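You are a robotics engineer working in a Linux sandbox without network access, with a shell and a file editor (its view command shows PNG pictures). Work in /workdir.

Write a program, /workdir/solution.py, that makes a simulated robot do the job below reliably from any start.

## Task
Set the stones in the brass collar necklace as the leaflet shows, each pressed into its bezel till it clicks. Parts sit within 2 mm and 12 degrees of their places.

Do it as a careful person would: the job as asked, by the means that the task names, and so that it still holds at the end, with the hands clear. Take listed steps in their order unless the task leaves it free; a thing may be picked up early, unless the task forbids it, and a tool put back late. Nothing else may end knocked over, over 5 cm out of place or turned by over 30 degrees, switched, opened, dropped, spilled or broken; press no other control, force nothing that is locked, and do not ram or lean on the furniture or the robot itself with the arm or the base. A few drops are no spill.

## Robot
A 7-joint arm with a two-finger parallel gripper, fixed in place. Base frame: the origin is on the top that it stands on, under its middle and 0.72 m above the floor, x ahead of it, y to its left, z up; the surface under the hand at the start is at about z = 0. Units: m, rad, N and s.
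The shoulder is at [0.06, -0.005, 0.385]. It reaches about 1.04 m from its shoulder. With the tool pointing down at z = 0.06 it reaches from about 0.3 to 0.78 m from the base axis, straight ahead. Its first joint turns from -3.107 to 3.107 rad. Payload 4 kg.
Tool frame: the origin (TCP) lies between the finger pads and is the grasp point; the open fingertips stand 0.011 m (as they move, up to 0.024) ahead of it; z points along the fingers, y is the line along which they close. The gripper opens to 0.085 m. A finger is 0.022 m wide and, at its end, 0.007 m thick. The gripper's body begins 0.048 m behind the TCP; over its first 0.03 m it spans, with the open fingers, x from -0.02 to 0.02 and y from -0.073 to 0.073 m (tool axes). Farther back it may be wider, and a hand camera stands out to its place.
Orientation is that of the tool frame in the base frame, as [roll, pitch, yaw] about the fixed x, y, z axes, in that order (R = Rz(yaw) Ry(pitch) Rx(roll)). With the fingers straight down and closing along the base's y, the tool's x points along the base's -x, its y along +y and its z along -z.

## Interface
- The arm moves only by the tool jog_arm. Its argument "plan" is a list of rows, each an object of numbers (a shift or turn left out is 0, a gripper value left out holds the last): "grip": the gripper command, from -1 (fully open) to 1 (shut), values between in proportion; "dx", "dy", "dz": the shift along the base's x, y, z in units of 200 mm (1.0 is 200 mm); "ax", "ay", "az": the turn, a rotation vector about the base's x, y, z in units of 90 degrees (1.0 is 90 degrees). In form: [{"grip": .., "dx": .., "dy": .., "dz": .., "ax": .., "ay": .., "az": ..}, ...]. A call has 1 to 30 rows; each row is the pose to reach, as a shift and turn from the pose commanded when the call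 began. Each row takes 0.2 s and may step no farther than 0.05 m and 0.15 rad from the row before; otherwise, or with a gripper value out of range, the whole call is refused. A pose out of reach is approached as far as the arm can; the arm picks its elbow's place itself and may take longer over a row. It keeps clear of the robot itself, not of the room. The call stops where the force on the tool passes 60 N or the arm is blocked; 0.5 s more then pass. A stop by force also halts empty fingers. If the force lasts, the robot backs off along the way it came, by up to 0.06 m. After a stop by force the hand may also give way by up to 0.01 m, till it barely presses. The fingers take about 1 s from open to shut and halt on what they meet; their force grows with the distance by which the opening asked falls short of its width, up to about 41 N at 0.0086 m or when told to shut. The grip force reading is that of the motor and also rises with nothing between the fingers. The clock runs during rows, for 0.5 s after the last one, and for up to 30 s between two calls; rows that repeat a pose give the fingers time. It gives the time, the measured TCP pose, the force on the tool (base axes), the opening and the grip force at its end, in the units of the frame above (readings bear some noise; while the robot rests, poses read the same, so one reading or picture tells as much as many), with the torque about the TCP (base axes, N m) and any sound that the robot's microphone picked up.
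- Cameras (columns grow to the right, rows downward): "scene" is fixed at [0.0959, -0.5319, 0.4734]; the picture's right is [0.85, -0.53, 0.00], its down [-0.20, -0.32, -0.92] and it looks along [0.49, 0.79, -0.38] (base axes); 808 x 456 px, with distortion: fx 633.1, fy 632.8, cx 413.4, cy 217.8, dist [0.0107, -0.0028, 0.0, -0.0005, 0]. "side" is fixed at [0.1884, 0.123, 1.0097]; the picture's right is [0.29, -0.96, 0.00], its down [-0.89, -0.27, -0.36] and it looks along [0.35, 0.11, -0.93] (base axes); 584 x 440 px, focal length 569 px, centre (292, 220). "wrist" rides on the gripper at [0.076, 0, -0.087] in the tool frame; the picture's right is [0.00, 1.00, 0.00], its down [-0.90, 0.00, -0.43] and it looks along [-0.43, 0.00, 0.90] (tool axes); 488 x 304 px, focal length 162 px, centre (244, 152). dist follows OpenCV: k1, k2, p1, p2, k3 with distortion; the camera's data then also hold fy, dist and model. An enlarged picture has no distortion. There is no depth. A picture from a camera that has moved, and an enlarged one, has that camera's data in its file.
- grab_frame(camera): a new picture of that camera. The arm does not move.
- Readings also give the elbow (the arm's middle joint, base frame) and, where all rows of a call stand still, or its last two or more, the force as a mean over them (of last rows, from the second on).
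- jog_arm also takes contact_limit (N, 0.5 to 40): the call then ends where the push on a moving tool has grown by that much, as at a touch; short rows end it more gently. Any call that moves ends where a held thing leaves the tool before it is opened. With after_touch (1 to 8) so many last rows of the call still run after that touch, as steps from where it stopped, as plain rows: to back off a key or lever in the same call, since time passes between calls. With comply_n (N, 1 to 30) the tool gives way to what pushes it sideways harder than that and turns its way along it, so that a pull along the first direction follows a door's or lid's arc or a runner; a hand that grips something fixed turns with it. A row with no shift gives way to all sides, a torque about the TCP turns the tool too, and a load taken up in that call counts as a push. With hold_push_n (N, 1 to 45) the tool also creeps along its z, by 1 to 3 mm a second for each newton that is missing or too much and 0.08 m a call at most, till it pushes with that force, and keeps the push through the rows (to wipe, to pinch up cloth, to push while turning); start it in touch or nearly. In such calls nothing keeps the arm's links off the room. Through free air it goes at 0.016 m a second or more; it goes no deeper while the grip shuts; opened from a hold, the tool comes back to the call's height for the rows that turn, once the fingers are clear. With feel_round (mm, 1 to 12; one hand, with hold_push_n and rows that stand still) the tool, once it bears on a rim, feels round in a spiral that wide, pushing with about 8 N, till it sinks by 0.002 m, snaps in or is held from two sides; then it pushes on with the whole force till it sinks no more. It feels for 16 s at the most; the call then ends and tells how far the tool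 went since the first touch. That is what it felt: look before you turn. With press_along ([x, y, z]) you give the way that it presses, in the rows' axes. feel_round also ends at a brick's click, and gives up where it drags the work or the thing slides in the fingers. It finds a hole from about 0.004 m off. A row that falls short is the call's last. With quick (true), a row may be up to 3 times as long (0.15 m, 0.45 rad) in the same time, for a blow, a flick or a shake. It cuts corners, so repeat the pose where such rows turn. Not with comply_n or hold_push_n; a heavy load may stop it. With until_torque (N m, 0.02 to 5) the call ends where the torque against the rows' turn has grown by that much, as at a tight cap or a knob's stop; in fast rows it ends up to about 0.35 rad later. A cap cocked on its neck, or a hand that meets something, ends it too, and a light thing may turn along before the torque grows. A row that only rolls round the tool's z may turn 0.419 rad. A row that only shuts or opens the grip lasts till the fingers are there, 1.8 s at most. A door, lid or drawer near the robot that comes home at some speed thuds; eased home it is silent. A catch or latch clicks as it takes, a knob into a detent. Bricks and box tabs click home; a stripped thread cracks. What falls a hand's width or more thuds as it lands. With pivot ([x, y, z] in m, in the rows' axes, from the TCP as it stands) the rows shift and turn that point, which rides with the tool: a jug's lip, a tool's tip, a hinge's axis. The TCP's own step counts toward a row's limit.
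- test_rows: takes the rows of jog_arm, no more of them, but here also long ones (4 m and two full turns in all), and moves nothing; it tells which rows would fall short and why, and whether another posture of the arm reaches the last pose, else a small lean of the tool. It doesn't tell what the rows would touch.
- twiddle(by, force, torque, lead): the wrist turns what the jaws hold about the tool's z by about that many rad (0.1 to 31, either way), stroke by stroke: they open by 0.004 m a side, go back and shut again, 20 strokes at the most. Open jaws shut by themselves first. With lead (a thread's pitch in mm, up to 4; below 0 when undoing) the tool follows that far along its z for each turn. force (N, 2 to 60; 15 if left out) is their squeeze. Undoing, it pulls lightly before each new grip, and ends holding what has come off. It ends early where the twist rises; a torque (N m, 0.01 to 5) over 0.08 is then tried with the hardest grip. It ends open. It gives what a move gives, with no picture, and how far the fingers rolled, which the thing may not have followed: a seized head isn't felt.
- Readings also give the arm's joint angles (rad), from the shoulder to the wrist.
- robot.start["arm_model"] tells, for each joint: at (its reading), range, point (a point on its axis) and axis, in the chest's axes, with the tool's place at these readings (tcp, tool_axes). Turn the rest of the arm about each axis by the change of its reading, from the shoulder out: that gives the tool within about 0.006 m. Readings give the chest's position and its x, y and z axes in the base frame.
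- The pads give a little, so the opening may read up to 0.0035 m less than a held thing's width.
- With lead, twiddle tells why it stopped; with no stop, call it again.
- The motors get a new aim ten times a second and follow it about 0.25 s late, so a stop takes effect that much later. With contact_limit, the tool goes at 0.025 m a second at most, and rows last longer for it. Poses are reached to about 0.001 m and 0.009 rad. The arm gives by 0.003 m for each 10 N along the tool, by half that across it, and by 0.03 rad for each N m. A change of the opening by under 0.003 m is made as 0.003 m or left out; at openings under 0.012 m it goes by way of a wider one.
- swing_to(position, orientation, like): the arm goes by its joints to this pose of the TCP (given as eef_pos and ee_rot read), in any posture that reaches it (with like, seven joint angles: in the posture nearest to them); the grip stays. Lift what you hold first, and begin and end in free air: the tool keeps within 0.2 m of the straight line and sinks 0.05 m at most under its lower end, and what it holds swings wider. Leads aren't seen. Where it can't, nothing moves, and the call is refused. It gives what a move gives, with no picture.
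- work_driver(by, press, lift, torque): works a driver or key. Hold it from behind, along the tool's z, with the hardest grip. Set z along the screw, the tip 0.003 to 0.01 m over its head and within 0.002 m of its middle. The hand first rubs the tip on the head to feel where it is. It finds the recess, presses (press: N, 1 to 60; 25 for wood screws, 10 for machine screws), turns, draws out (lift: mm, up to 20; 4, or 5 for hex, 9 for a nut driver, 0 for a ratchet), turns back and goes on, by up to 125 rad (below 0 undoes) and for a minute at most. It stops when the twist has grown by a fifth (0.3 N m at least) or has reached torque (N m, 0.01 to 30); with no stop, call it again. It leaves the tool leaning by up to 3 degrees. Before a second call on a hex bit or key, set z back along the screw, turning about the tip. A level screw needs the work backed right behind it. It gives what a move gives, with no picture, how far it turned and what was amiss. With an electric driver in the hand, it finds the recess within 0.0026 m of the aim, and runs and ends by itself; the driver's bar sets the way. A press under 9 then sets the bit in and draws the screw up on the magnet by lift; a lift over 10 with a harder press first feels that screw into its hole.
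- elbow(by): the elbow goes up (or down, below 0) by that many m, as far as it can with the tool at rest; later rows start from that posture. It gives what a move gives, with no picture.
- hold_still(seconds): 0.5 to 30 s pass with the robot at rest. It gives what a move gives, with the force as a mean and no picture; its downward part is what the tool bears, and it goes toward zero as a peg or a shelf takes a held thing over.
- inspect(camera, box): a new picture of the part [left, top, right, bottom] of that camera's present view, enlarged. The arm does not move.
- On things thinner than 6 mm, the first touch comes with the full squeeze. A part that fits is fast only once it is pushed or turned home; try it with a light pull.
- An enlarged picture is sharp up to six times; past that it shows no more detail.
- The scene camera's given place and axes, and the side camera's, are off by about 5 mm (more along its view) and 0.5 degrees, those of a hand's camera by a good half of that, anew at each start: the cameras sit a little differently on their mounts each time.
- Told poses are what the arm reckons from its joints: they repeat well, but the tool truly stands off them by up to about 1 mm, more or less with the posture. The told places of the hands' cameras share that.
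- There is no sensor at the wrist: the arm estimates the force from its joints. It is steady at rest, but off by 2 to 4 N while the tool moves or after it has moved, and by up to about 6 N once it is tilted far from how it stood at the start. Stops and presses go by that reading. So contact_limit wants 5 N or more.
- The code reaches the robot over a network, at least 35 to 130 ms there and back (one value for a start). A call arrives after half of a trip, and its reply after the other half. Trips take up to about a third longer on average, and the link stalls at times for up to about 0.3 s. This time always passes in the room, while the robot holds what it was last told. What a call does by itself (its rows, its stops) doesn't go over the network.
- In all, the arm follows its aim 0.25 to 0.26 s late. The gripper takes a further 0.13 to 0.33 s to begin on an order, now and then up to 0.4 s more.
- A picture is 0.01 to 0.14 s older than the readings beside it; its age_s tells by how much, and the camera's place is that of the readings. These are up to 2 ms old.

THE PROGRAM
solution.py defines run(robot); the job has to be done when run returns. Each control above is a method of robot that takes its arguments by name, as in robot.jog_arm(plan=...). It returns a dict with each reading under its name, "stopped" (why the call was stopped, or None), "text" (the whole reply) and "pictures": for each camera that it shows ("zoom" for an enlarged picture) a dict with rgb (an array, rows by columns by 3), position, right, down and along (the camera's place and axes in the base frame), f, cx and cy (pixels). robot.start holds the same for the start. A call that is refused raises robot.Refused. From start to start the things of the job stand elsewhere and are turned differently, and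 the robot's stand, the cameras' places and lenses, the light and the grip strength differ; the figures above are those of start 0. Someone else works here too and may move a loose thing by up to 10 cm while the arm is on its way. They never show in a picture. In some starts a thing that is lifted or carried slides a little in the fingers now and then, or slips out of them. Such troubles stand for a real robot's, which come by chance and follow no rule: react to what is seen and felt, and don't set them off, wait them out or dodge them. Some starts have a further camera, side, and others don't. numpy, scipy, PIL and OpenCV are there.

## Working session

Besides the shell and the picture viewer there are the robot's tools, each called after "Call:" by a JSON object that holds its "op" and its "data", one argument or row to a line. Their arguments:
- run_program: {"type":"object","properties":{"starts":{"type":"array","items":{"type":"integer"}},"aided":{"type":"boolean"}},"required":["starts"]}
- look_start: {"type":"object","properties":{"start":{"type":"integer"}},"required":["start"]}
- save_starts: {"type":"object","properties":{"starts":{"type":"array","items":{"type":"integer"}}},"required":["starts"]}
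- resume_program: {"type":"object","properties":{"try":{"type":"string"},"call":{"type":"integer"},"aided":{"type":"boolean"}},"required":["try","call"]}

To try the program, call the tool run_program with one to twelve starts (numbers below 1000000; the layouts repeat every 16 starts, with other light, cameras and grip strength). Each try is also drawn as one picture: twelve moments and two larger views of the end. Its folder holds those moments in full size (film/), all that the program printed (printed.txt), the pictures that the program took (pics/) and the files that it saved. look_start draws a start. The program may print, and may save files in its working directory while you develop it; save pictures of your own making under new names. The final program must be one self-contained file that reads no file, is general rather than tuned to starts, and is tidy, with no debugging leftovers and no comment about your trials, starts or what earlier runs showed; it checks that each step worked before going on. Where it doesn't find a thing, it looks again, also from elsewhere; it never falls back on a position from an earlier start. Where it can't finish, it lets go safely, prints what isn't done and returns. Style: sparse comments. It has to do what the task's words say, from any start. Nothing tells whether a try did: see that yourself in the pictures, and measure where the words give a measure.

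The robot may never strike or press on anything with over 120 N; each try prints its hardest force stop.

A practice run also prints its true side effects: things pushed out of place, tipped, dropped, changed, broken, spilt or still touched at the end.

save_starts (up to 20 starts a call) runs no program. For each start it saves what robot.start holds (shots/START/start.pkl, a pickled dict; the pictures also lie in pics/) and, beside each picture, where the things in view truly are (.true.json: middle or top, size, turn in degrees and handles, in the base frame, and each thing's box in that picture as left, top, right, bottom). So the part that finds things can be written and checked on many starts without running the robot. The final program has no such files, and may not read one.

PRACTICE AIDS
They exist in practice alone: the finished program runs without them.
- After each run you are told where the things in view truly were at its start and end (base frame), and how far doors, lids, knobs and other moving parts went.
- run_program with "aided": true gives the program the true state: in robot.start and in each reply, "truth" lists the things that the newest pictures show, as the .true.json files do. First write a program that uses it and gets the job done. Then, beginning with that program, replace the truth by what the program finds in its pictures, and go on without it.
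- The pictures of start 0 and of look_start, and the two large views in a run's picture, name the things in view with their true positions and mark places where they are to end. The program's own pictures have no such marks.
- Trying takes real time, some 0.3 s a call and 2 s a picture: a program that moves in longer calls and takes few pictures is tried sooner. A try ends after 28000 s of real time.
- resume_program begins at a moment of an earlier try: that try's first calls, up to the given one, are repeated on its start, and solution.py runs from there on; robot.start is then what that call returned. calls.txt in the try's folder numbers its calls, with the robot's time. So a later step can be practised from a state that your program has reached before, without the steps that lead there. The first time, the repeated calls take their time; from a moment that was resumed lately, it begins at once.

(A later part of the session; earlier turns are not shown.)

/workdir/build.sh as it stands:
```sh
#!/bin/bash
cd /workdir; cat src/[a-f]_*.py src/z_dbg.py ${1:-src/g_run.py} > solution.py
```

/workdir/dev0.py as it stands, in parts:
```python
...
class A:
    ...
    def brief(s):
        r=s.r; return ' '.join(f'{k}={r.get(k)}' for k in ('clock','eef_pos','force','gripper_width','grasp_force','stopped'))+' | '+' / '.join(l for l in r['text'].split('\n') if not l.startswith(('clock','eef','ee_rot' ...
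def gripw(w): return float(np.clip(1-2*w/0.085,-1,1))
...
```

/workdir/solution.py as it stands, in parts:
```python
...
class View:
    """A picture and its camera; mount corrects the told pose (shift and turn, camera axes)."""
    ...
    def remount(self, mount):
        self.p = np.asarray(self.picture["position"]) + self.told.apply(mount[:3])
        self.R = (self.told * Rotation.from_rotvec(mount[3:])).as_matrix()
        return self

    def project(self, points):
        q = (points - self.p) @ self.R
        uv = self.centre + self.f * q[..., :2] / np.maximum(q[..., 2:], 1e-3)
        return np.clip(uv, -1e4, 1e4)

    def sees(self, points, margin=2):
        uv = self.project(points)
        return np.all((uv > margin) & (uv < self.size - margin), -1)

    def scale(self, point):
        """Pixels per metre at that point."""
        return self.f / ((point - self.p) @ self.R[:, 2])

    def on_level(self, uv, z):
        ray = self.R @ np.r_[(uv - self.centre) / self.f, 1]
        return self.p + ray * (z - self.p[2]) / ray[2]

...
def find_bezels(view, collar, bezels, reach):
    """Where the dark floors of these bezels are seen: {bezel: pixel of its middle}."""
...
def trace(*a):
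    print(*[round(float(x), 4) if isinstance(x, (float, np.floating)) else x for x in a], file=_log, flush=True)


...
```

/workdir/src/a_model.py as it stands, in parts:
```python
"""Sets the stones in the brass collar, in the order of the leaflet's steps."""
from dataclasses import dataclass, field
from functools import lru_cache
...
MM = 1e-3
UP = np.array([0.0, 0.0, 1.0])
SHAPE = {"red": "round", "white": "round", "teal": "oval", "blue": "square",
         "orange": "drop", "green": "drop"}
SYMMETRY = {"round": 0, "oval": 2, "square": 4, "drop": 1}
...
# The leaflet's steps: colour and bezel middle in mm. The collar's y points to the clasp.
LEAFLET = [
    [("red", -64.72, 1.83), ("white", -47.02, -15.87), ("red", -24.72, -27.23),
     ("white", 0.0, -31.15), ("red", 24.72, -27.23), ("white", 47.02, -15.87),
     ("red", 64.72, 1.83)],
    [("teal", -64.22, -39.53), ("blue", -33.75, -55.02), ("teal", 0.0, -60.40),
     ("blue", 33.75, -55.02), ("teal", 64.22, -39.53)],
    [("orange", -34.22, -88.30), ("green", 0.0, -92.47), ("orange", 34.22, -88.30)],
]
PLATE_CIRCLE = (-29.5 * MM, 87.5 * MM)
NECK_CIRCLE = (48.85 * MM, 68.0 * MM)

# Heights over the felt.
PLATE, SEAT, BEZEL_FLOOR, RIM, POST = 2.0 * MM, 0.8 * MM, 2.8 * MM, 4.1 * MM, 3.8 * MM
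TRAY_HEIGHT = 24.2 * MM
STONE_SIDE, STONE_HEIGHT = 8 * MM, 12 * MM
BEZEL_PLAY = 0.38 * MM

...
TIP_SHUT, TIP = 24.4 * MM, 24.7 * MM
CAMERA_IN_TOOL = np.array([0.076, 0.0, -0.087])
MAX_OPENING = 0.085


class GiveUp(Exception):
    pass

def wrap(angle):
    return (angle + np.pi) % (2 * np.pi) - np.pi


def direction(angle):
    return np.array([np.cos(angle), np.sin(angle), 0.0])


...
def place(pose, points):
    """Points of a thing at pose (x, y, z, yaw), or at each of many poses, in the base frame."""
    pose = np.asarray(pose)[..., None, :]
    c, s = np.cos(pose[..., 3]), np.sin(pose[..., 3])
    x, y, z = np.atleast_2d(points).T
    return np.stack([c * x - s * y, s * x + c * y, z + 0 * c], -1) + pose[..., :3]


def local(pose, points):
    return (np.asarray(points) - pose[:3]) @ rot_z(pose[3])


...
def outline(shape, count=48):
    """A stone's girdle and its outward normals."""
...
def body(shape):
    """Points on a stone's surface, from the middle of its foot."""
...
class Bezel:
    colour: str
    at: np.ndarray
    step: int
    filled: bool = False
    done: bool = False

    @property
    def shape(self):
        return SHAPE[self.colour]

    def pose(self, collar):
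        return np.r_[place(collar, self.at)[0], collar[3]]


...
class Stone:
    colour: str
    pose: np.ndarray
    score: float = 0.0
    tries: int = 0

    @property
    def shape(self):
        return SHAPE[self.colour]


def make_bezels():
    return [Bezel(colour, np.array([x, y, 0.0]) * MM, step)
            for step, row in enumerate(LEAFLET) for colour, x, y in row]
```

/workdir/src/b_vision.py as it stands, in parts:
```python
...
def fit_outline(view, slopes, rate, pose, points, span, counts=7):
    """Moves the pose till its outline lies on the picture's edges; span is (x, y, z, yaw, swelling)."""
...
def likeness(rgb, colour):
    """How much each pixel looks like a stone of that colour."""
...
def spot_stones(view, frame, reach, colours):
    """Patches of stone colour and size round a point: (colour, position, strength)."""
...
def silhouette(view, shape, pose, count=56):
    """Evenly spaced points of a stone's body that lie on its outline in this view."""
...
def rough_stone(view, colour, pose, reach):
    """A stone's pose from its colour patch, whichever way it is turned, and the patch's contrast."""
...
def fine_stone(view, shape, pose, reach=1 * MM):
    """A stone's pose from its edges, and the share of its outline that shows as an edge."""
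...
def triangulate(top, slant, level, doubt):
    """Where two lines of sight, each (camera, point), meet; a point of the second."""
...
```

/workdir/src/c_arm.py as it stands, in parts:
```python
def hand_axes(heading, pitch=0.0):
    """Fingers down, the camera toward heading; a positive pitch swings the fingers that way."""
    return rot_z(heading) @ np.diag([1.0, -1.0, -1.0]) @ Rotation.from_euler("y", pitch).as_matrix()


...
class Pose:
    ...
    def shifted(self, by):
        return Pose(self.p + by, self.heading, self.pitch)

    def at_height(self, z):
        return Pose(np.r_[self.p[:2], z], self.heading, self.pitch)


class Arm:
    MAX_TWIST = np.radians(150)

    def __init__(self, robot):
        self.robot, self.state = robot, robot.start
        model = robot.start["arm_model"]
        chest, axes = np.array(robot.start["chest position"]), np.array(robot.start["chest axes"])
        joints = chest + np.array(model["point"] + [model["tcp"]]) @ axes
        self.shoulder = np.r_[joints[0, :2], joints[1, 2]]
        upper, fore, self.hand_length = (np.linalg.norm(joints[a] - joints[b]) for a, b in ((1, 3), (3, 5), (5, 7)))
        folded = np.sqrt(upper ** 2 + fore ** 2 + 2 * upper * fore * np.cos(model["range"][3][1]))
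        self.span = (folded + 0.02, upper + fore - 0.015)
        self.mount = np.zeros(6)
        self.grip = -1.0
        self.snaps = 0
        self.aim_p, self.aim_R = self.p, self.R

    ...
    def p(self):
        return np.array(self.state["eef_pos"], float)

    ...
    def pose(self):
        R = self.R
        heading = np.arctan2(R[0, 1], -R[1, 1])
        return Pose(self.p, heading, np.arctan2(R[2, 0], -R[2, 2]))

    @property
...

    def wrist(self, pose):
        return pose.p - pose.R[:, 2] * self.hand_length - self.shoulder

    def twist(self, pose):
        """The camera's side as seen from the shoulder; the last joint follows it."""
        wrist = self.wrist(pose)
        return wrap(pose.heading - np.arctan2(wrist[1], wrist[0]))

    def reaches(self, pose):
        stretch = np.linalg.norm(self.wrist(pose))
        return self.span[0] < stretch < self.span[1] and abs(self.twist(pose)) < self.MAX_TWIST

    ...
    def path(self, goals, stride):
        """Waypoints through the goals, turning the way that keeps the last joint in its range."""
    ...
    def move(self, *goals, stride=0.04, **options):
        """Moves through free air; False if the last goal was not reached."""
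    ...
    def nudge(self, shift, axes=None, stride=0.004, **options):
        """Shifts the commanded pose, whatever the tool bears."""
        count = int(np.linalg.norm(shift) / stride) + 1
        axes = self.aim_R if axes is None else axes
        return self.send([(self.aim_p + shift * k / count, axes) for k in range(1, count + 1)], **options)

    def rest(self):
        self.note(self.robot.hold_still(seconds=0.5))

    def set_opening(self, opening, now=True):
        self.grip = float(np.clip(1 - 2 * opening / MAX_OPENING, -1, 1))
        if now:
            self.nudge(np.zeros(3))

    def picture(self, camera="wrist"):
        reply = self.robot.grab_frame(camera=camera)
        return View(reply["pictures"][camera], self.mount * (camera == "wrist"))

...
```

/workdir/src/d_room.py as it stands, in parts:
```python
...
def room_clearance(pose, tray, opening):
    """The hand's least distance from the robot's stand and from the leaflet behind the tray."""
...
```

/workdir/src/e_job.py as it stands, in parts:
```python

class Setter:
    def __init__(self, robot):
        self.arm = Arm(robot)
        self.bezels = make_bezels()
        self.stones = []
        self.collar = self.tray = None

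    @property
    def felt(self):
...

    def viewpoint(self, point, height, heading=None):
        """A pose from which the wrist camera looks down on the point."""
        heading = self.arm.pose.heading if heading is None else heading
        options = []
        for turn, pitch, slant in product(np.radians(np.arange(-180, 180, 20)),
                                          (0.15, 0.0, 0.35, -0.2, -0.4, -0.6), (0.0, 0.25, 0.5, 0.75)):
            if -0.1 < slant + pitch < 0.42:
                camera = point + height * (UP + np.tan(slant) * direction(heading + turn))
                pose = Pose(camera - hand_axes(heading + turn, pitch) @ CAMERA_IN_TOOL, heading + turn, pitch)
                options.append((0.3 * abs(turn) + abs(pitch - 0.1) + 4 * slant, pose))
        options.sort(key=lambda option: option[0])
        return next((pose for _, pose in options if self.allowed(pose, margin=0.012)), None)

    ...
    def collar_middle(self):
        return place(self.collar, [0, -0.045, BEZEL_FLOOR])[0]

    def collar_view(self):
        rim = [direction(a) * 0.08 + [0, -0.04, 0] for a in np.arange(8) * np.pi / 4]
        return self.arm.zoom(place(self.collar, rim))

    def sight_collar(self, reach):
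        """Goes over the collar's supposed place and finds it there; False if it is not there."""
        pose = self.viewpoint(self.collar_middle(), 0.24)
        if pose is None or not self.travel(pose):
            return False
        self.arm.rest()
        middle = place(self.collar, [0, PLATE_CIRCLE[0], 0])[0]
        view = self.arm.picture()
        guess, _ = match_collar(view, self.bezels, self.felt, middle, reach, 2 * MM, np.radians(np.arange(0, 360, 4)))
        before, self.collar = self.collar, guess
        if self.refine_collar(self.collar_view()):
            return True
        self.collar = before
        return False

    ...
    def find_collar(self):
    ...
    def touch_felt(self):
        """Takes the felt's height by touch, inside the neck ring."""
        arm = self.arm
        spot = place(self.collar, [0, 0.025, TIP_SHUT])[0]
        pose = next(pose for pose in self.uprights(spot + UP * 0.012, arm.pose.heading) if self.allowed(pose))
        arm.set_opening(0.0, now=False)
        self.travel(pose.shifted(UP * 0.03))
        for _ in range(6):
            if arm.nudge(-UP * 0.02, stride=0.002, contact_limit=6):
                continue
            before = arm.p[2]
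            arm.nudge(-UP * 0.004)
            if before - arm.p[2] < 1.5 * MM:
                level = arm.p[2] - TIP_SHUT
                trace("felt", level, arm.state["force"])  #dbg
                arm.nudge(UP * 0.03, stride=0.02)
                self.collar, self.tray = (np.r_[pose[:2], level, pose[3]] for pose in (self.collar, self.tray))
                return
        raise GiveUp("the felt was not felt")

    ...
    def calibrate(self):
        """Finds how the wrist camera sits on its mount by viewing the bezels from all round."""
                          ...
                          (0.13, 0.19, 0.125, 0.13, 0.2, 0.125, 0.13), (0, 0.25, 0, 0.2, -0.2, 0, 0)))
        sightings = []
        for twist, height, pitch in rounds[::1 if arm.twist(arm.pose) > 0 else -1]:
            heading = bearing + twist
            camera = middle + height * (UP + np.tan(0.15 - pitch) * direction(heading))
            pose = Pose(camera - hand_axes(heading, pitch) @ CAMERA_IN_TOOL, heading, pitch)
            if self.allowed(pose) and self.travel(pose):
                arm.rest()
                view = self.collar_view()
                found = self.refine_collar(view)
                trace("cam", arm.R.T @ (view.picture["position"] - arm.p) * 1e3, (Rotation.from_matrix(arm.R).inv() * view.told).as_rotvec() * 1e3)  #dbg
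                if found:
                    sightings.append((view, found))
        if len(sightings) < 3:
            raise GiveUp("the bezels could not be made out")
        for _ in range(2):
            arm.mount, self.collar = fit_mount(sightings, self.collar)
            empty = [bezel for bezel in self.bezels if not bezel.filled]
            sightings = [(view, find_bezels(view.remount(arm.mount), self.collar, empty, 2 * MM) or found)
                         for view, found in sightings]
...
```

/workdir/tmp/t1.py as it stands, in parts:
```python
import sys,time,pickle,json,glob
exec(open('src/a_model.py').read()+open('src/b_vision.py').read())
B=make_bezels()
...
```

```bash
cd /workdir; python3 - <<'E'
s=open('src/a_model.py').read()
a=s.index('LEAFLET = ['); b=s.index('# Heights over')
s=s[:a]+'''LEAFLET = [
    [("red", -66.2, 4.2), ("white", -48.1, -13.9), ("red", -25.3, -25.5), ("white", 0.0, -29.5),
     ("red", 25.3, -25.5), ("white", 48.1, -13.9), ("red", 66.2, 4.2)],
    [("teal", -65.7, -38.1), ("blue", -34.5, -53.9), ("teal", 0.0, -59.5),
     ("blue", 34.5, -53.9), ("teal", 65.7, -38.1)],
    [("orange", -35.0, -88.0), ("green", 0.0, -92.2), ("orange", 35.0, -88.0)],
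]
PLATE_CIRCLE = (-29.5 * MM, 87.5 * MM)
NECK_CIRCLE = (52.0 * MM, 68.0 * MM)
TRAY_HALF = np.array([0.293, 0.143])
# The jig's stops: ranges of x and y.
STOPS = [((-0.098, -0.0875), (-0.06, 0.013)), ((0.0875, 0.098), (-0.06, 0.013)),
         ((-0.022, 0.022), (-0.128, -0.117)), ((-0.022, 0.022), (0.117, 0.128))]

'''+s[b:]
s=s.replace('''PLATE, SEAT, BEZEL_FLOOR, RIM, POST = 2.0 * MM, 0.8 * MM, 2.8 * MM, 4.1 * MM, 3.8 * MM
''','''SEAT, LIP, BEZEL_FLOOR, RIM, POST, STOP = np.array([0.8, 2.4, 2.8, 4.1, 3.8, 8.0]) * MM
''').replace('BEZEL_PLAY = 0.38 * MM','BEZEL_PLAY = 0.5 * MM')
s=s.replace('''MAX_OPENING = 0.085
''','''MAX_OPENING = 0.085
PAD_HALF, FINGER_END = 11 * MM, 7 * MM
# The fingertips stay this far over a stone's foot, so that they clear the bezel's rim.
BITE = 4.8 * MM
''')
s=s.replace('''    score: float = 0.0
    tries: int = 0

    @property
    def shape(self):
        return SHAPE[self.colour]
''','''    strength: float = 1.0
    askew: bool = False

    @property
    def shape(self):
        return SHAPE[self.colour]


@dataclass
class Load:
    """A held stone: its foot in the tool frame, its yaw from the hand's heading."""
    colour: str
    foot: np.ndarray
    yaw: float
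    pitch: float
    width: float
    true: bool

    @property
    def shape(self):
        return SHAPE[self.colour]
''')
s=s.replace('from dataclasses import dataclass, field','from dataclasses import dataclass')
open('src/a_model.py','w').write(s)

s=open('src/c_arm.py').read()
a=s.index('    def picture(self')
s=s[:a]+'''    def wrist_view(self, picture):
        """The camera's place is taken from the tool's, so that both share one reckoning."""
        position = self.p + View(picture).told.apply(self.lever)
        return View(dict(picture, position=position), self.mount)

    def picture(self, camera="wrist"):
        picture = self.robot.grab_frame(camera=camera)["pictures"][camera]
        return self.wrist_view(picture) if camera == "wrist" else View(picture)

    def pixels(self, tool_points):
        start = self.robot.start
        R = Rotation.from_euler("xyz", start["ee_rot"]).as_matrix()
        return self.wide.remount(self.mount).project(tool_points @ R.T + start["eef_pos"])

    def zoom(self, points):
        """An enlarged wrist picture that holds these points, taken at rest."""
        self.rest()
        size = self.wide.size
        uv = self.pixels((points - self.p) @ self.R)
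        low, high = np.clip(uv.min(0), 0, size), np.clip(uv.max(0), 0, size)
        half = size / 2 * np.clip(np.max((high - low) / size), 1 / 6, 1)
        middle = np.clip((low + high) / 2, half, size - half)
        box = [int(round(v)) for v in (*(middle - half), *(middle + half))]
        return self.wrist_view(self.robot.inspect(camera="wrist", box=box)["pictures"]["zoom"])

    def hidden(self, view, point):
        """Whether the hand may hide that point from the wrist camera."""
        eye, at = (view.p - self.p) @ self.R, (point - self.p) @ self.R
        if at[0] > PAD_HALF:
            return False
        _, y, z = eye + (at - eye) * (eye[0] - PAD_HALF) / (eye[0] - at[0])
        return z < TIP + 0.008 and abs(y) < self.width / 2 + 0.02 + 0.6 * (TIP - z)
'''
s=s.replace('''        self.mount = np.zeros(6)
''','''        self.wide = View(robot.start["pictures"]["wrist"])
        self.lever = self.wide.told.inv().apply(self.wide.p - self.p)
        self.mount = np.zeros(6)
''')
s=s.replace('''    def rest(self):''','''    def settle(self, goal, tolerance):
        """Closes in on a goal. The arm steps by a millimetre, so it comes down anew till it lands near."""
        bias = np.zeros(3)
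        for attempt in range(10):
            self.move(goal.shifted(bias + UP * 4 * MM), goal.shifted(bias), stride=0.02)
            self.rest()
            miss = goal.p - self.p
            if np.linalg.norm(miss[:2]) < tolerance * (1 + 0.06 * attempt) and abs(miss[2]) < 1 * MM:
                trace("   settle", attempt, miss * 1e3, bias * 1e3)  #dbg
                return True
            bias = np.clip(bias + miss * 0.4, -1.5 * MM, 1.5 * MM)
        return np.linalg.norm(miss) < 1.2 * MM

    def rest(self):''')
s=s.replace('''    def wrist(self, pose):''','''    @property
    def push(self):
        return self.state["force"][2]

    def wrist(self, pose):''')
s=s.replace('''    def at_height(self, z):
        return Pose(np.r_[self.p[:2], z], self.heading, self.pitch)
''','''    def at_height(self, z):
        return Pose(np.r_[self.p[:2], z], self.heading, self.pitch)


def pose_of(p, R):
    return Pose(p, np.arctan2(R[0, 1], -R[1, 1]), np.arctan2(R[2, 0], -R[2, 2]))
''')
s=s.replace('''        R = self.R
        heading = np.arctan2(R[0, 1], -R[1, 1])
        return Pose(self.p, heading, np.arctan2(R[2, 0], -R[2, 2]))
''','''        return pose_of(self.p, self.R)
''')
open('src/c_arm.py','w').write(s)
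E
cat >> src/d_room.py <<'E'


def finger_clearance(pose, opening, obstacles):
    """The least distance of these points from the fingers and from the space between them."""
    x, y, z = ((obstacles - pose.p) @ pose.R).T
    outer = opening / 2 + FINGER_END + 0.55 * np.maximum(TIP - z, 0)
    return np.max([abs(x) - PAD_HALF, abs(y) - outer, z - TIP], axis=0).min()


def rectangle(x_range, y_range, z):
    """Points along the border of a level rectangle."""
    xs, ys = (np.linspace(*span, int(np.ptp(span) / 0.004) + 2) for span in (x_range, y_range))
    return np.array([(x, y, z) for x, y in (*product(xs, y_range), *product(x_range, ys))])


def ring(centre, radius):
    return centre + radius * np.array([direction(a) for a in np.arange(8) * np.pi / 4])


def stone_width(shape, yaw):
    """A stone's width between the pads, at that yaw from the hand's heading."""
    return np.ptp(outline(shape)[0] @ direction(np.pi / 2 - yaw))


def grip_yaws(shape):
    """The yaws from the hand's heading at which a stone sits steadily between the pads."""
    if shape == "round":
        return np.arange(24) * np.pi / 12
    return np.arange(4) * np.pi / 2 if shape == "square" else np.array([-np.pi / 2, np.pi / 2])


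def grasp_pose(stone, heading, pitch, bite):
    """The pose whose fingertips flank the stone; a leaning hand takes it near the pads' low corner."""
    if not pitch:
        return Pose(stone.pose[:3] + UP * (bite + TIP), heading)
    waist = place(stone.pose, [0, -4 * MM * (stone.shape == "drop"), 0])[0]
    along = -np.sign(pitch) * 5.5 * MM
    rise = 1.5 * MM + (PAD_HALF - abs(along)) * np.sin(abs(pitch))
    return Pose(waist + UP * rise - hand_axes(heading, pitch) @ [along, 0, TIP], heading, pitch)
E
python3 - <<'E'
s=open('/workdir/src/e_job.py').read()
a=s.index('class Setter'); b=s.index('    def viewpoint')
s=s[:a]+'''class Bench:
    """What is known of the workplace, and how to move and look round in it."""

    def __init__(self, robot):
        self.arm = Arm(robot)
        self.bezels = make_bezels()
        self.stones, self.posts, self.mirages = [], [], []
        self.collar = self.tray = None

    @property
    def felt(self):
        return self.tray[2]

    @property
    def cruise(self):
        """The TCP's height at which a held stone clears all others."""
        return self.felt + 0.054

    def allowed(self, pose, opening=0.03, margin=0.004):
        return self.arm.reaches(pose) and room_clearance(pose, self.tray, opening) > margin

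    def passable(self, pose):
        stretch = np.linalg.norm(self.arm.wrist(pose))
        return (self.arm.span[0] - 0.012 < stretch < self.arm.span[1] + 0.008
                and room_clearance(pose, self.tray, self.arm.width) > 0.002)

    def routes(self, start, goal):
        for height in (self.cruise, 0.16, 0.24, 0.33):
            first, last = (pose.at_height(max(pose.p[2], height)) for pose in (start, goal))
            yield [first, last]
            for share in (0.0, 1.0):
                hub = place(self.tray, [0, -0.06, 0])[0]
                hub[2] = max(first.p[2], last.p[2]) if share else height
                yield [first, Pose(hub, first.heading, first.pitch), Pose(hub, last.heading, last.pitch), last]

    def travel(self, goal):
        """Goes to the goal over the stones, and round or over the stand and the leaflet."""
        arm = self.arm
        for route in self.routes(arm.pose, goal):
            if all(self.passable(pose_of(p, R)) for p, R in arm.path(route, 0.02)[1:-1]):
                break
        else:
            trace("  NO ROUTE", arm.pose, goal)  #dbg
        if len(route) > 2 or route[0].p[2] > max(self.cruise, arm.p[2]) + 1e-3: trace("  route", len(route), route[0].p[2])  #dbg
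        ok = arm.move(*route, goal)  #dbg
        if not ok: trace("  TRAVEL FAILED", arm.state["stopped"], arm.pose, goal, arm.state["joint angles"])  #dbg
        return ok

'''+s[b:]
s=s.replace('''        rim = [direction(a) * 0.08 + [0, -0.04, 0] for a in np.arange(8) * np.pi / 4]
        return self.arm.zoom(place(self.collar, rim))''','''        return self.arm.zoom(ring(self.collar_middle(), 0.082))''')
s=s.replace('''                arm.rest()
                view = self.collar_view()''','''                view = self.collar_view()''')
s=s.replace('''                trace("cam", arm.R.T @ (view.picture["position"] - arm.p) * 1e3, (Rotation.from_matrix(arm.R).inv() * view.told).as_rotvec() * 1e3)  #dbg
''','')
s=s.replace("level = arm.p[2] - TIP_SHUT\n","level = arm.p[2] - TIP_SHUT + FELT_GIVE\n")
s+='''
    # The stones

    def on_tray(self, point):
        return np.all(abs(local(self.tray, point)[:2]) < TRAY_HALF)

    def ground(self, point):
        """The height at which a stone's foot is likely to be at that place."""
        if not self.on_tray(point):
            return self.felt - TRAY_HEIGHT
        if any(np.linalg.norm((point - post)[:2]) < 5 * MM for post in self.posts):
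            return self.felt + POST
        return self.felt + LIP * self.on_plate(point)

    def on_plate(self, point):
        x, y, _ = local(self.collar, point)
        return np.hypot(x, y - PLATE_CIRCLE[0]) < PLATE_CIRCLE[1] and np.hypot(x, y - NECK_CIRCLE[0]) > NECK_CIRCLE[1]

    def obstacles(self, but=None):
        parts = [place(self.tray, rectangle(*stop, STOP)) for stop in STOPS]
        parts += [place(self.tray, rectangle(*np.outer(TRAY_HALF, (-1, 1)), 2 * MM))]
        parts += [place(stone.pose, body(stone.shape)) for stone in self.stones if stone is not but]
        parts += [place(bezel.pose(self.collar) + [0, 0, SEAT, 0], body(bezel.shape))
                  for bezel in self.bezels if bezel.filled and bezel is not but]
        parts += [ring(np.r_[post[:2], self.felt + POST], 6 * MM) for post in self.posts
                  if not isinstance(but, Stone) or np.linalg.norm((post - but.pose[:3])[:2]) > 5 * MM]
        return np.vstack(parts)

    def note_stones(self, view, centre, reach, first=False):
        """Brings the list of loose stones up to date round a point."""
        def covered(point):
            return (np.linalg.norm((point - centre)[:2]) < reach and view.sees(ring(point, 0.008)).all()
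                    and not self.arm.hidden(view, point))

        def taken(colour, point):
            others = [(b.colour, b.pose(self.collar)[:3]) for b in self.bezels if b.filled] + self.mirages
            return any(c == colour and np.linalg.norm((point - p)[:2]) < 0.008 for c, p in others)

        self.stones = [stone for stone in self.stones if not covered(stone.pose[:3] + UP * 0.008)]
        for colour, point, strength in spot_stones(view, np.r_[centre[:2], self.ground(centre) + 0.008, 0], reach, SHAPE):
            level = self.felt + POST if first and self.on_tray(point) else self.ground(point)
            point = view.on_level(view.project(point), level + 0.007)
            if not covered(point) or taken(colour, point) or local(self.tray, point)[1] > 0.165:
                continue
            pose, contrast = rough_stone(view, colour, np.r_[point[:2], level, 0], 4 * MM)
            if contrast > (0.22 if colour == "white" else 0.35) and strength > 0.4:
                self.stones = [stone for stone in self.stones if stone.colour != colour
                               or np.linalg.norm((stone.pose - pose)[:2]) > 0.011]
                doubtful = colour == "white" and self.on_plate(point)
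                self.stones.append(Stone(colour, pose, strength * (0.5 if doubtful else 1)))

    def scan(self, x, y, first=False):
        centre = place(self.tray, [x, y, 0])[0]
        pose = self.viewpoint(centre, 0.21)
        if pose is not None and self.travel(pose):
            self.note_stones(self.arm.zoom(ring(centre, 0.105)), centre, 0.115, first)

    def survey(self):
        for x in sorted((-0.2, 0.2), key=lambda x: abs(x - local(self.tray, self.arm.p)[0])):
            self.scan(x, -0.045, first=True)
        self.posts = [stone.pose[:3] for stone in self.stones if self.on_tray(stone.pose[:3])]
        trace("survey", len(self.stones), [(s.colour, *np.round(local(self.tray, s.pose[:3])[:2] * 1e3).tolist()) for s in self.stones])  #dbg

    def locate(self, colour, near):
        """A loose stone of that colour; if none is known, the tray and the table round it are searched."""
        def distance(tile):
            return np.linalg.norm(local(self.tray, near)[:2] - tile)

        def known(least):
            stones = [stone for stone in self.stones if stone.colour == colour and stone.strength > least]
            return min(stones, key=lambda stone: np.linalg.norm(stone.pose[:3] - near), default=None)

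        tray = sorted(product((-0.22, -0.075, 0.075, 0.22), (-0.075, 0.065)), key=distance)
        table = sorted([*product((-0.36, 0.36), (-0.2, -0.06, 0.08)), *product(np.arange(-3, 4, 2) * 0.07, (-0.21,))], key=distance)
        again = sorted(product(np.arange(-2, 3) * 0.14, (-0.14, 0.0, 0.11)), key=distance)
        close = [np.minimum(local(self.tray, near)[:2], (1, 0.1))]
        for tiles, least in ((close + tray, 0.55), (table, 0.2), (again, 0.2)):
            for tile in tiles:
                if known(least):
                    return known(least)
                trace("  search", colour, tile)  #dbg
                self.scan(*tile)
        return known(0.0)

    def top_pose(self, point, heading):
        """The pose that has the wrist camera right over the point."""
        return Pose(point - direction(heading) * CAMERA_IN_TOOL[0], heading).at_height(self.cruise)
'''
open('/workdir/src/e_job.py','w').write(s)
s=open('/workdir/src/a_model.py').read()
s=s.replace('TRAY_HEIGHT = 24.2 * MM\n','TRAY_HEIGHT, FELT_GIVE = 24.2 * MM, 0.8 * MM\n')
open('/workdir/src/a_model.py','w').write(s)
E
cat > src/f_set.py <<'E'


class Setter(Bench):
    """Picks the stones up and presses them into their bezels."""

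    def __init__(self, robot):
        super().__init__(robot)
        self.load = None

    # Planning

    def set_options(self, bezel, yaw):
        """(cost, heading) for setting a stone held at that yaw from the hand's heading."""
        seat = bezel.pose(self.collar)
        count = SYMMETRY[bezel.shape] or 24
        opening = stone_width(bezel.shape, yaw) + 5 * MM
        obstacles = self.obstacles(bezel)
        obstacles = obstacles[np.linalg.norm(obstacles - seat[:3], axis=1) < 0.06]
        options = []
        for heading in seat[3] - yaw + np.arange(count) * 2 * np.pi / count:
            pose = Pose(seat[:3] + UP * (SEAT + BITE + TIP), heading)
            if self.allowed(pose) and self.allowed(self.top_pose(seat[:3], heading)):
                room = finger_clearance(pose, opening, obstacles) if len(obstacles) else 1.0
                options.append((max(0, 4 - room / MM) ** 2 / 8 + max(0, abs(self.arm.twist(pose)) - 2), pose))
        return options

    def turning(self, start, goal):
        return abs(self.arm.twist(goal) - self.arm.twist(start))

    def plan_grasp(self, stone, bezel):
        """The best grasp, its opening, and whether the stone can go straight to the bezel from it."""
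        obstacles = self.obstacles(stone)
        now = self.arm.pose
        best = None
        for yaw in grip_yaws(stone.shape):
            heading = stone.pose[3] - yaw
            onward = [] if stone.askew or stone.shape == "round" else self.set_options(bezel, yaw)
            for pitch, spare in product((0, 0.15, -0.15, 0.25, -0.25, 0.4, -0.4, 0.55, -0.55, 0.7, -0.7), (10, 5)):
                opening = stone_width(stone.shape, yaw) + spare * MM
                pose = grasp_pose(stone, heading, pitch, 3 * MM if stone.askew else BITE)
                if not (self.allowed(pose, opening) and self.allowed(pose.at_height(self.cruise), opening)):
                    continue
                direct = (not pitch and not stone.askew and (stone.shape == "round" or bool(onward))
                          and self.allowed(self.top_pose(stone.pose[:3], heading)))
                cost = (max(0, 3 - finger_clearance(pose, opening, obstacles) / MM) * 2 + 0.1 * (10 - spare)
                        + 0.2 * self.turning(now, pose) + max(0, abs(self.arm.twist(pose)) - 2) + 3 * abs(pitch))
                cost += min((c + 0.2 * self.turning(pose, goal) for c, goal in onward), default=0) if direct else 3
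                if best is None or cost < best[0]:
                    best = (cost, pose, opening, direct)
        return best[1:] if best else (None, None, False)

    # Picking

    def look_down(self, stone, bezel):
        """Views the stone from above; gives it as found there and the line of sight, or None."""
        arm = self.arm
        for _ in range(3):
            grasp, opening, _ = self.plan_grasp(stone, bezel)
            point = stone.pose[:3]
            heading = grasp.heading if grasp else arm.pose.heading
            pose = self.top_pose(point, heading)
            if not self.allowed(pose):
                pose = self.viewpoint(point, 0.16, heading)
            arm.set_opening(opening or 0.03, now=False)
            if pose is None or not self.travel(pose):
                return None
            view = arm.zoom(ring(point + UP * 0.008, 0.04))
            self.note_stones(view, point, 0.05)
            found = [other for other in self.stones if other.colour == stone.colour
                     and np.linalg.norm((other.pose - stone.pose)[:2]) < 0.04]
            if not found:
                trace("  gone from the top view")  #dbg
                return None
            seen = min(found, key=lambda other: np.linalg.norm(other.pose[:3] - point))
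            seen.pose, edges = fine_stone(view, seen.shape, seen.pose)
            if seen.shape == "round":
                seen.pose[3] = stone.pose[3]
            seen.askew = stone.askew or edges < 0.75 or self.on_plate(point)
            stone = seen
            grasp = self.plan_grasp(stone, bezel)[0]
            trace("  top", local(self.tray, stone.pose[:3]) * 1e3, round(np.degrees(wrap(stone.pose[3] - self.tray[3])), 1), "edges", edges)  #dbg
            if grasp is None or (abs(wrap(grasp.heading - heading)) < 0.3 and np.linalg.norm(stone.pose[:3] - point) < 0.008):
                break
        return stone, (view.p, stone.pose[:3] + UP * 0.006)

    def look_ahead(self, stone, top):
        """Finds the stone again from over it, and its height; False if it is not there any more."""
        def on_sight(level):
            camera, point = top
            return np.r_[(camera + (point - camera) * (level + 0.006 - camera[2]) / (point - camera)[2])[:2], level, stone.pose[3]]

        view = self.arm.zoom(ring(stone.pose[:3] + UP * 0.006, 0.024))
        slopes = view.slopes(likeness(view.rgb, stone.colour), view.scale(stone.pose[:3]) * 0.8 * MM)
        points = silhouette(view, stone.shape, stone.pose)
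        pose, response = fit_outline(view, slopes, falling, stone.pose, points, (5 * MM, 5 * MM, 0, 0, 0), 13)
        if response.mean() < (0.1 if stone.colour == "white" else 0.25):
            trace("  gone from the slant view", response.mean())  #dbg
            return False
        pose, edges = fine_stone(view, stone.shape, pose)
        point, miss = triangulate(top, (view.p, pose[:3] + UP * 0.006), top[1][2], 3 * MM)
        trace("  slant", (point - UP * 0.006 - stone.pose[:3]) * 1e3, "z", (point[2] - 0.006 - self.felt) * 1e3, "miss", miss * 1e3, "yaw", np.degrees(pose[3] - stone.pose[3]), "edges", edges, "con", response.mean())  #dbg
        if miss > 2.5 * MM:
            return False
        stone.pose = np.r_[point - UP * 0.006, stone.pose[3]]
        stone.askew |= edges < 0.6
        return True

    def held_pose(self):
        arm = self.arm
        return np.r_[arm.p + arm.R @ self.load.foot, arm.pose.heading + self.load.yaw]

    def holding(self):
        if self.load and self.arm.width < self.load.width - 4 * MM:
            trace("  LOST", self.arm.width, local(self.tray, self.arm.p) * 1e3, self.arm.state["stopped"])  #dbg
            self.load = None
        return self.load is not None

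    def see_held(self, view):
        """How far the held stone is seen from where it was thought to be, in the tool frame, and its turn."""
        expected = self.held_pose()
        pose, edges = fine_stone(view, self.load.shape, expected, 2 * MM)
        return (pose - expected)[:3] @ self.arm.R, pose[3] - expected[3], edges

    def pick(self, stone, bezel):
        arm = self.arm
        sighting = self.look_down(stone, bezel)
        if sighting is None:
            self.forget(stone)
            return False
        stone, top = sighting
        grasp, opening, direct = self.plan_grasp(stone, bezel)
        if grasp is None:
            self.forget(stone, for_good=True)
            return False
        arm.set_opening(opening, now=False)
        hover = grasp.at_height(max(grasp.p[2], self.felt + TIP + 5 * MM) + 0.016)
        if not self.travel(hover) or not self.look_ahead(stone, top):
            return False
        direct &= not stone.askew
        grasp = grasp_pose(stone, grasp.heading, grasp.pitch, BITE if direct else 3 * MM)
        trace("  grasp", "twist", round(np.degrees(arm.twist(grasp))), "pitch", grasp.pitch, "opening", opening, "direct", direct)  #dbg
        arm.move(grasp.at_height(hover.p[2]))
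        arm.move(grasp, stride=0.005, contact_limit=10)
        arm.rest()
        if np.linalg.norm(arm.p - grasp.p) > 2.5 * MM:
            trace("  descent stopped", (arm.p - grasp.p) * 1e3, arm.state["force"])  #dbg
            stone.askew = True
            arm.move(hover)
            return False
        foot = (stone.pose[:3] - arm.p) @ arm.R * [1, 0, 1]
        yaw = wrap(stone.pose[3] - arm.pose.heading)
        width = stone_width(stone.shape, yaw)
        arm.set_opening(0.0)
        trace("  closed", arm.width * 1e3, "of", width * 1e3, "foot", foot * 1e3, "F", arm.state["grasp_force"], arm.state["force"])  #dbg
        self.stones.remove(stone)
        self.load = Load(stone.colour, foot, yaw, grasp.pitch, min(width, 14 * MM), direct and abs(arm.width - width) < 1.5 * MM)
        arm.move(grasp.at_height(self.cruise), stride=0.015)
        if self.holding() and self.load.true:
            shift, turn, edges = self.see_held(arm.zoom(ring(self.held_pose()[:3] + UP * 0.006, 0.02)))
            trace("  held", shift * 1e3, round(np.degrees(turn), 1), "edges", edges)  #dbg
            self.load.true = np.linalg.norm(shift) < 1.2 * MM and edges > 0.5
            self.load.foot += shift
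            self.load.yaw += turn
        return self.holding()

    def forget(self, stone, for_good=False):
        self.stones = [other for other in self.stones if other is not stone]
        if for_good:
            self.mirages.append((stone.colour, stone.pose[:3]))

    # Putting down

    def pose_for(self, foot, heading):
        """The pose that has the held stone's foot at that point."""
        return Pose(foot - hand_axes(heading, self.load.pitch) @ self.load.foot, heading, self.load.pitch)

    def let_go(self, spare):
        arm = self.arm
        arm.set_opening(arm.width + spare)
        self.load = None
        arm.move(arm.pose.at_height(arm.p[2] + 0.018), stride=0.01)

    def put_down(self, bezel):
        """Stands the held stone on the felt, turned so that it can be taken squarely."""
        arm, load = self.arm, self.load
        obstacles = self.obstacles()
        options = []
        for x, y in ((0, 0.035), (0.025, 0.06), (-0.025, 0.06), (0.14, 0.06), (-0.14, 0.06), (0.125, 0.015), (-0.125, 0.015)):
            spot = place(self.tray, [x, y, 0])[0]
            room = np.linalg.norm((obstacles - spot)[:, :2], axis=1).min()
            for turn in np.arange(24) * np.pi / 12:
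                pose = self.pose_for(spot, self.collar[3] + turn - load.yaw)
                if self.allowed(pose, margin=0.008) and self.allowed(pose.at_height(self.cruise)):
                    unaligned = abs(np.sin(turn)) * (load.shape in ("oval", "drop"))
                    cost = 200 * max(0, 0.03 - room) + 5 * abs(x) + unaligned + 0.2 * self.turning(arm.pose, pose)
                    options.append((cost, pose))
        if not options:
            raise GiveUp("there is no room to put a stone down")
        pose = min(options, key=lambda option: option[0])[1]
        if not self.travel(pose.shifted(UP * 0.012)) or not self.holding():
            return
        arm.move(pose.shifted(-UP * 4 * MM), stride=0.002, contact_limit=6)
        trace("  put down", (arm.p - pose.p) * 1e3, arm.state["force"], arm.state["stopped"])  #dbg
        if self.holding():
            stood = self.held_pose()
            stood[2] = self.felt
            self.stones.append(Stone(load.colour, stood))
            self.let_go(10 * MM)

    # Setting

    def sight_bezel(self, bezel, points, reach):
        view = self.arm.zoom(points)
        found = find_bezels(view, self.collar, [bezel], reach)
        if not found:
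            return view, None
        return view, (view.p, view.on_level(found[bezel], self.collar[2] + BEZEL_FLOOR))

    def aim(self, bezel, heading):
        """The bezel's floor, seen from above and from the side, with a last look at the held stone."""
        arm = self.arm
        floor = bezel.pose(self.collar)[:3] + UP * BEZEL_FLOOR
        if not self.travel(self.top_pose(floor, heading)) or not self.holding():
            return None
        view, top = self.sight_bezel(bezel, ring(floor, 0.023), 3 * MM)
        if top is None:
            trace("  bezel not seen from the top")  #dbg
            self.refind_collar()
            return None
        trace("  collar shift", (top[1] - floor) * 1e3)  #dbg
        self.collar = self.collar + np.r_[(top[1] - floor)[:2], 0, 0]
        floor = top[1]
        length = stone_width(bezel.shape, self.load.yaw + np.pi / 2)
        foot = floor - direction(heading) * (length - 3 * MM) + UP * 0.015
        if not arm.move(self.pose_for(foot, heading).at_height(self.cruise), self.pose_for(foot, heading)) or not self.holding():
            return None
        view, slant = self.sight_bezel(bezel, np.vstack([ring(floor, length / 2 + 0.004), ring(foot + UP * 0.008, length / 2 + 0.006)]), 2 * MM)
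        if slant is None or not self.holding():
            trace("  bezel not seen aslant")  #dbg
            return None
        shift, turn, edges = self.see_held(view)
        point, miss = triangulate(top, slant, floor[2], 1 * MM)
        trace("  aim", (point - floor) * 1e3, "miss", miss * 1e3, "held", shift * 1e3, round(np.degrees(turn), 1), "edges", edges)  #dbg
        if np.linalg.norm(shift) > 1 * MM or edges < 0.5:
            self.load.true = False
            return None
        return point if miss < 1 * MM else None

    def land(self, floor, heading):
        """Lowers the stone with a light push; True if it went in past the rim."""
        arm = self.arm
        felt = floor[2] - BEZEL_FLOOR
        over = self.pose_for(np.r_[floor[:2], felt + RIM + 1.5 * MM], heading)
        arm.move(over.at_height(arm.p[2]))
        if not arm.settle(over, 0.33 * MM) or not self.holding():
            return False
        arm.aim_p = np.r_[arm.aim_p[:2], over.p[2]]
        base = arm.push
        for depth in (2.5, 2.0):
            arm.nudge(-UP * depth * MM, stride=0.001)
            foot = self.held_pose()[:3]
            trace("   land", (foot - np.r_[floor[:2], felt]) * 1e3, "F", np.array(arm.state["force"]) - [0, 0, base])  #dbg
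        return self.held_pose()[2] - felt < (RIM + LIP) / 2 - 0.3 * MM

    def press(self, lowest, limit):
        """Pushes down bit by bit till the snap is heard, then takes the load off."""
        arm = self.arm
        snaps = arm.snaps
        for _ in range(10):
            arm.nudge(-UP * 2 * MM, stride=0.001)
            trace("   press", (arm.p[2] - self.felt) * 1e3, arm.state["force"], arm.snaps)  #dbg
            if arm.snaps > snaps or arm.push > limit or arm.p[2] < lowest or arm.state["stopped"]:
                break
        depth = arm.p[2]
        arm.nudge(UP * max(0, depth - arm.aim_p[2] - 0.5 * MM), stride=0.003)
        return depth

    def press_from_top(self, bezel, heading):
        """Presses a stone that lies in its bezel home with the shut fingers."""
        arm = self.arm
        top = bezel.pose(self.collar)[:3] + UP * (SEAT + STONE_HEIGHT + TIP_SHUT)
        arm.set_opening(0.0)
        arm.move(Pose(top + UP * 7 * MM, heading))
        arm.move(Pose(top, heading), stride=0.001, contact_limit=6)
        trace("  top press from", (arm.p - top) * 1e3)  #dbg
        depth = self.press(top[2] - 3 * MM, 32) if arm.p[2] < top[2] + 2.6 * MM else np.inf
        arm.move(Pose(top + UP * 0.012, heading))
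        return depth - top[2]

    def insert(self, bezel):
        arm = self.arm
        snaps = arm.snaps
        for attempt in range(5):
            options = self.set_options(bezel, self.load.yaw)
            if not options or not self.load.true:
                return
            heading = min(options, key=lambda option: option[0] + 0.2 * self.turning(arm.pose, option[1]))[1].heading
            floor = self.aim(bezel, heading)
            if floor is not None and self.land(floor, heading):
                break
            if not self.holding():
                return
            arm.move(arm.pose.at_height(max(arm.p[2], self.cruise)), stride=0.01)
        else:
            return
        if arm.snaps == snaps:
            self.press(self.felt + RIM + TIP - 0.3 * MM, 27)
        stone = Stone(bezel.colour, self.held_pose(), askew=True)
        self.let_go(5 * MM)
        sunk = arm.snaps > snaps or self.press_from_top(bezel, heading) < -1.2 * MM
        bezel.done = arm.snaps > snaps
        bezel.filled = sunk or bezel.done
        if not bezel.filled:
            self.stones.append(stone)

    def fill(self, bezel):
        arm = self.arm
        near = None
        for attempt in range(12):
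            if not self.holding():
                stone = self.locate(bezel.colour, bezel.pose(self.collar)[:3] if near is None else near)
                if stone is None:
                    return
                trace(round(arm.state["clock"]), "PICK", bezel.colour, bezel.at[:2] * 1e3, "attempt", attempt)  #dbg
                near = stone.pose[:3]
                if not self.pick(stone, bezel):
                    continue
            if self.load.true:
                self.insert(bezel)
            if self.holding():
                self.put_down(bezel)
            if bezel.filled:
                trace("  DONE" if bezel.done else "  FILLED WITHOUT SNAP")  #dbg
                return
            near = arm.p

    def refind_collar(self):
        if not self.sight_collar(0.13):
            raise GiveUp("the collar was lost from sight")
E
cat > src/g_run.py <<'E'


def run(robot):
    job = Setter(robot)
    try:
        job.find_collar()
        job.touch_felt()
        job.calibrate()
        job.survey()
        for step in range(len(LEAFLET)):
            for bezel in job.bezels:
                if bezel.step == step:
                    job.fill(bezel)
    except GiveUp as trouble:
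        print("Gave up:", trouble)
    job.arm.move(job.arm.pose.at_height(0.2))
    print("done", sum(bezel.done for bezel in job.bezels))
E
./build.sh; python3 -m pyflakes solution.py 2>&1 | head
```

```text
python3.13: No module named pyflakes
```

Call:
{"op": "run_program", "data": {
  "starts": [4]
}}

```text
start 4: the program ran to its end; ended at 1320 s after 1151 calls; force stops 0; side effects: none; picture: runs/013_start4/film.png
truly, at the start (base frame, m): red round stone middle [0.581, 0.309, 0.034], turned -135.0 degrees; white round stone middle [0.418, 0.061, 0.034], turned -135.0 degrees; red round stone middle [0.337, 0.065, 0.034], turned -135.0 degrees; white round stone middle [0.704, 0.263, 0.034], turned -135.0 degrees; red round stone middle [0.662, 0.305, 0.034], turned -135.0 degrees; white round stone middle [0.658, 0.387, 0.034], turned -135.0 degrees; red round stone middle [0.421, -0.02, 0.034], turned -135.0 degrees; teal oval stone middle [0.298, 0.026, 0.034], turned -135.0 degrees; blue square stone middle [0.379, 0.023, 0.034], turned -135.0 degrees; teal oval stone middle [0.619, 0.348, 0.034], turned -135.0 degrees; blue square stone middle [0.743, 0.302, 0.034], turned -135.0 degrees; teal oval stone middle [0.701, 0.344, 0.034], turned -135.0 degrees; orange drop stone middle [0.375, 0.104, 0.034], turned -135.0 degrees; green drop stone middle [0.623, 0.266, 0.034], turned -135.0 degrees; orange drop stone middle [0.34, -0.016, 0.034], turned -135.0 degrees; brass collar middle [0.551, 0.133, 0.027], turned -135.0 degrees
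truly, at the end (base frame, m): red round stone middle [0.601, 0.179, 0.031], turned -104.0 degrees; white round stone middle [0.531, 0.156, 0.031], turned -107.0 degrees; red round stone middle [0.508, 0.085, 0.031], turned -179.0 degrees; white round stone middle [0.576, 0.179, 0.031], turned -120.0 degrees; red round stone middle [0.551, 0.171, 0.031], turned -122.0 degrees; white round stone middle [0.508, 0.11, 0.031], turned -135.0 degrees; red round stone middle [0.516, 0.135, 0.031], turned -106.0 degrees; teal oval stone middle [0.478, 0.115, 0.031], turned -134.0 degrees; blue square stone middle [0.489, 0.148, 0.031], turned -135.0 degrees; teal oval stone middle [0.571, 0.208, 0.031], turned -134.0 degrees; blue square stone middle [0.538, 0.197, 0.031], turned 135.0 degrees; teal oval stone middle [0.509, 0.177, 0.031], turned -134.0 degrees; orange drop stone middle [0.575, 0.109, 0.03], turned -136.0 degrees; green drop stone middle [0.486, 0.2, 0.031], turned -133.0 degrees; orange drop stone middle [0.514, 0.222, 0.031], turned -135.0 degrees; brass collar middle [0.552, 0.134, 0.027], turned -135.0 degrees
done 14
```

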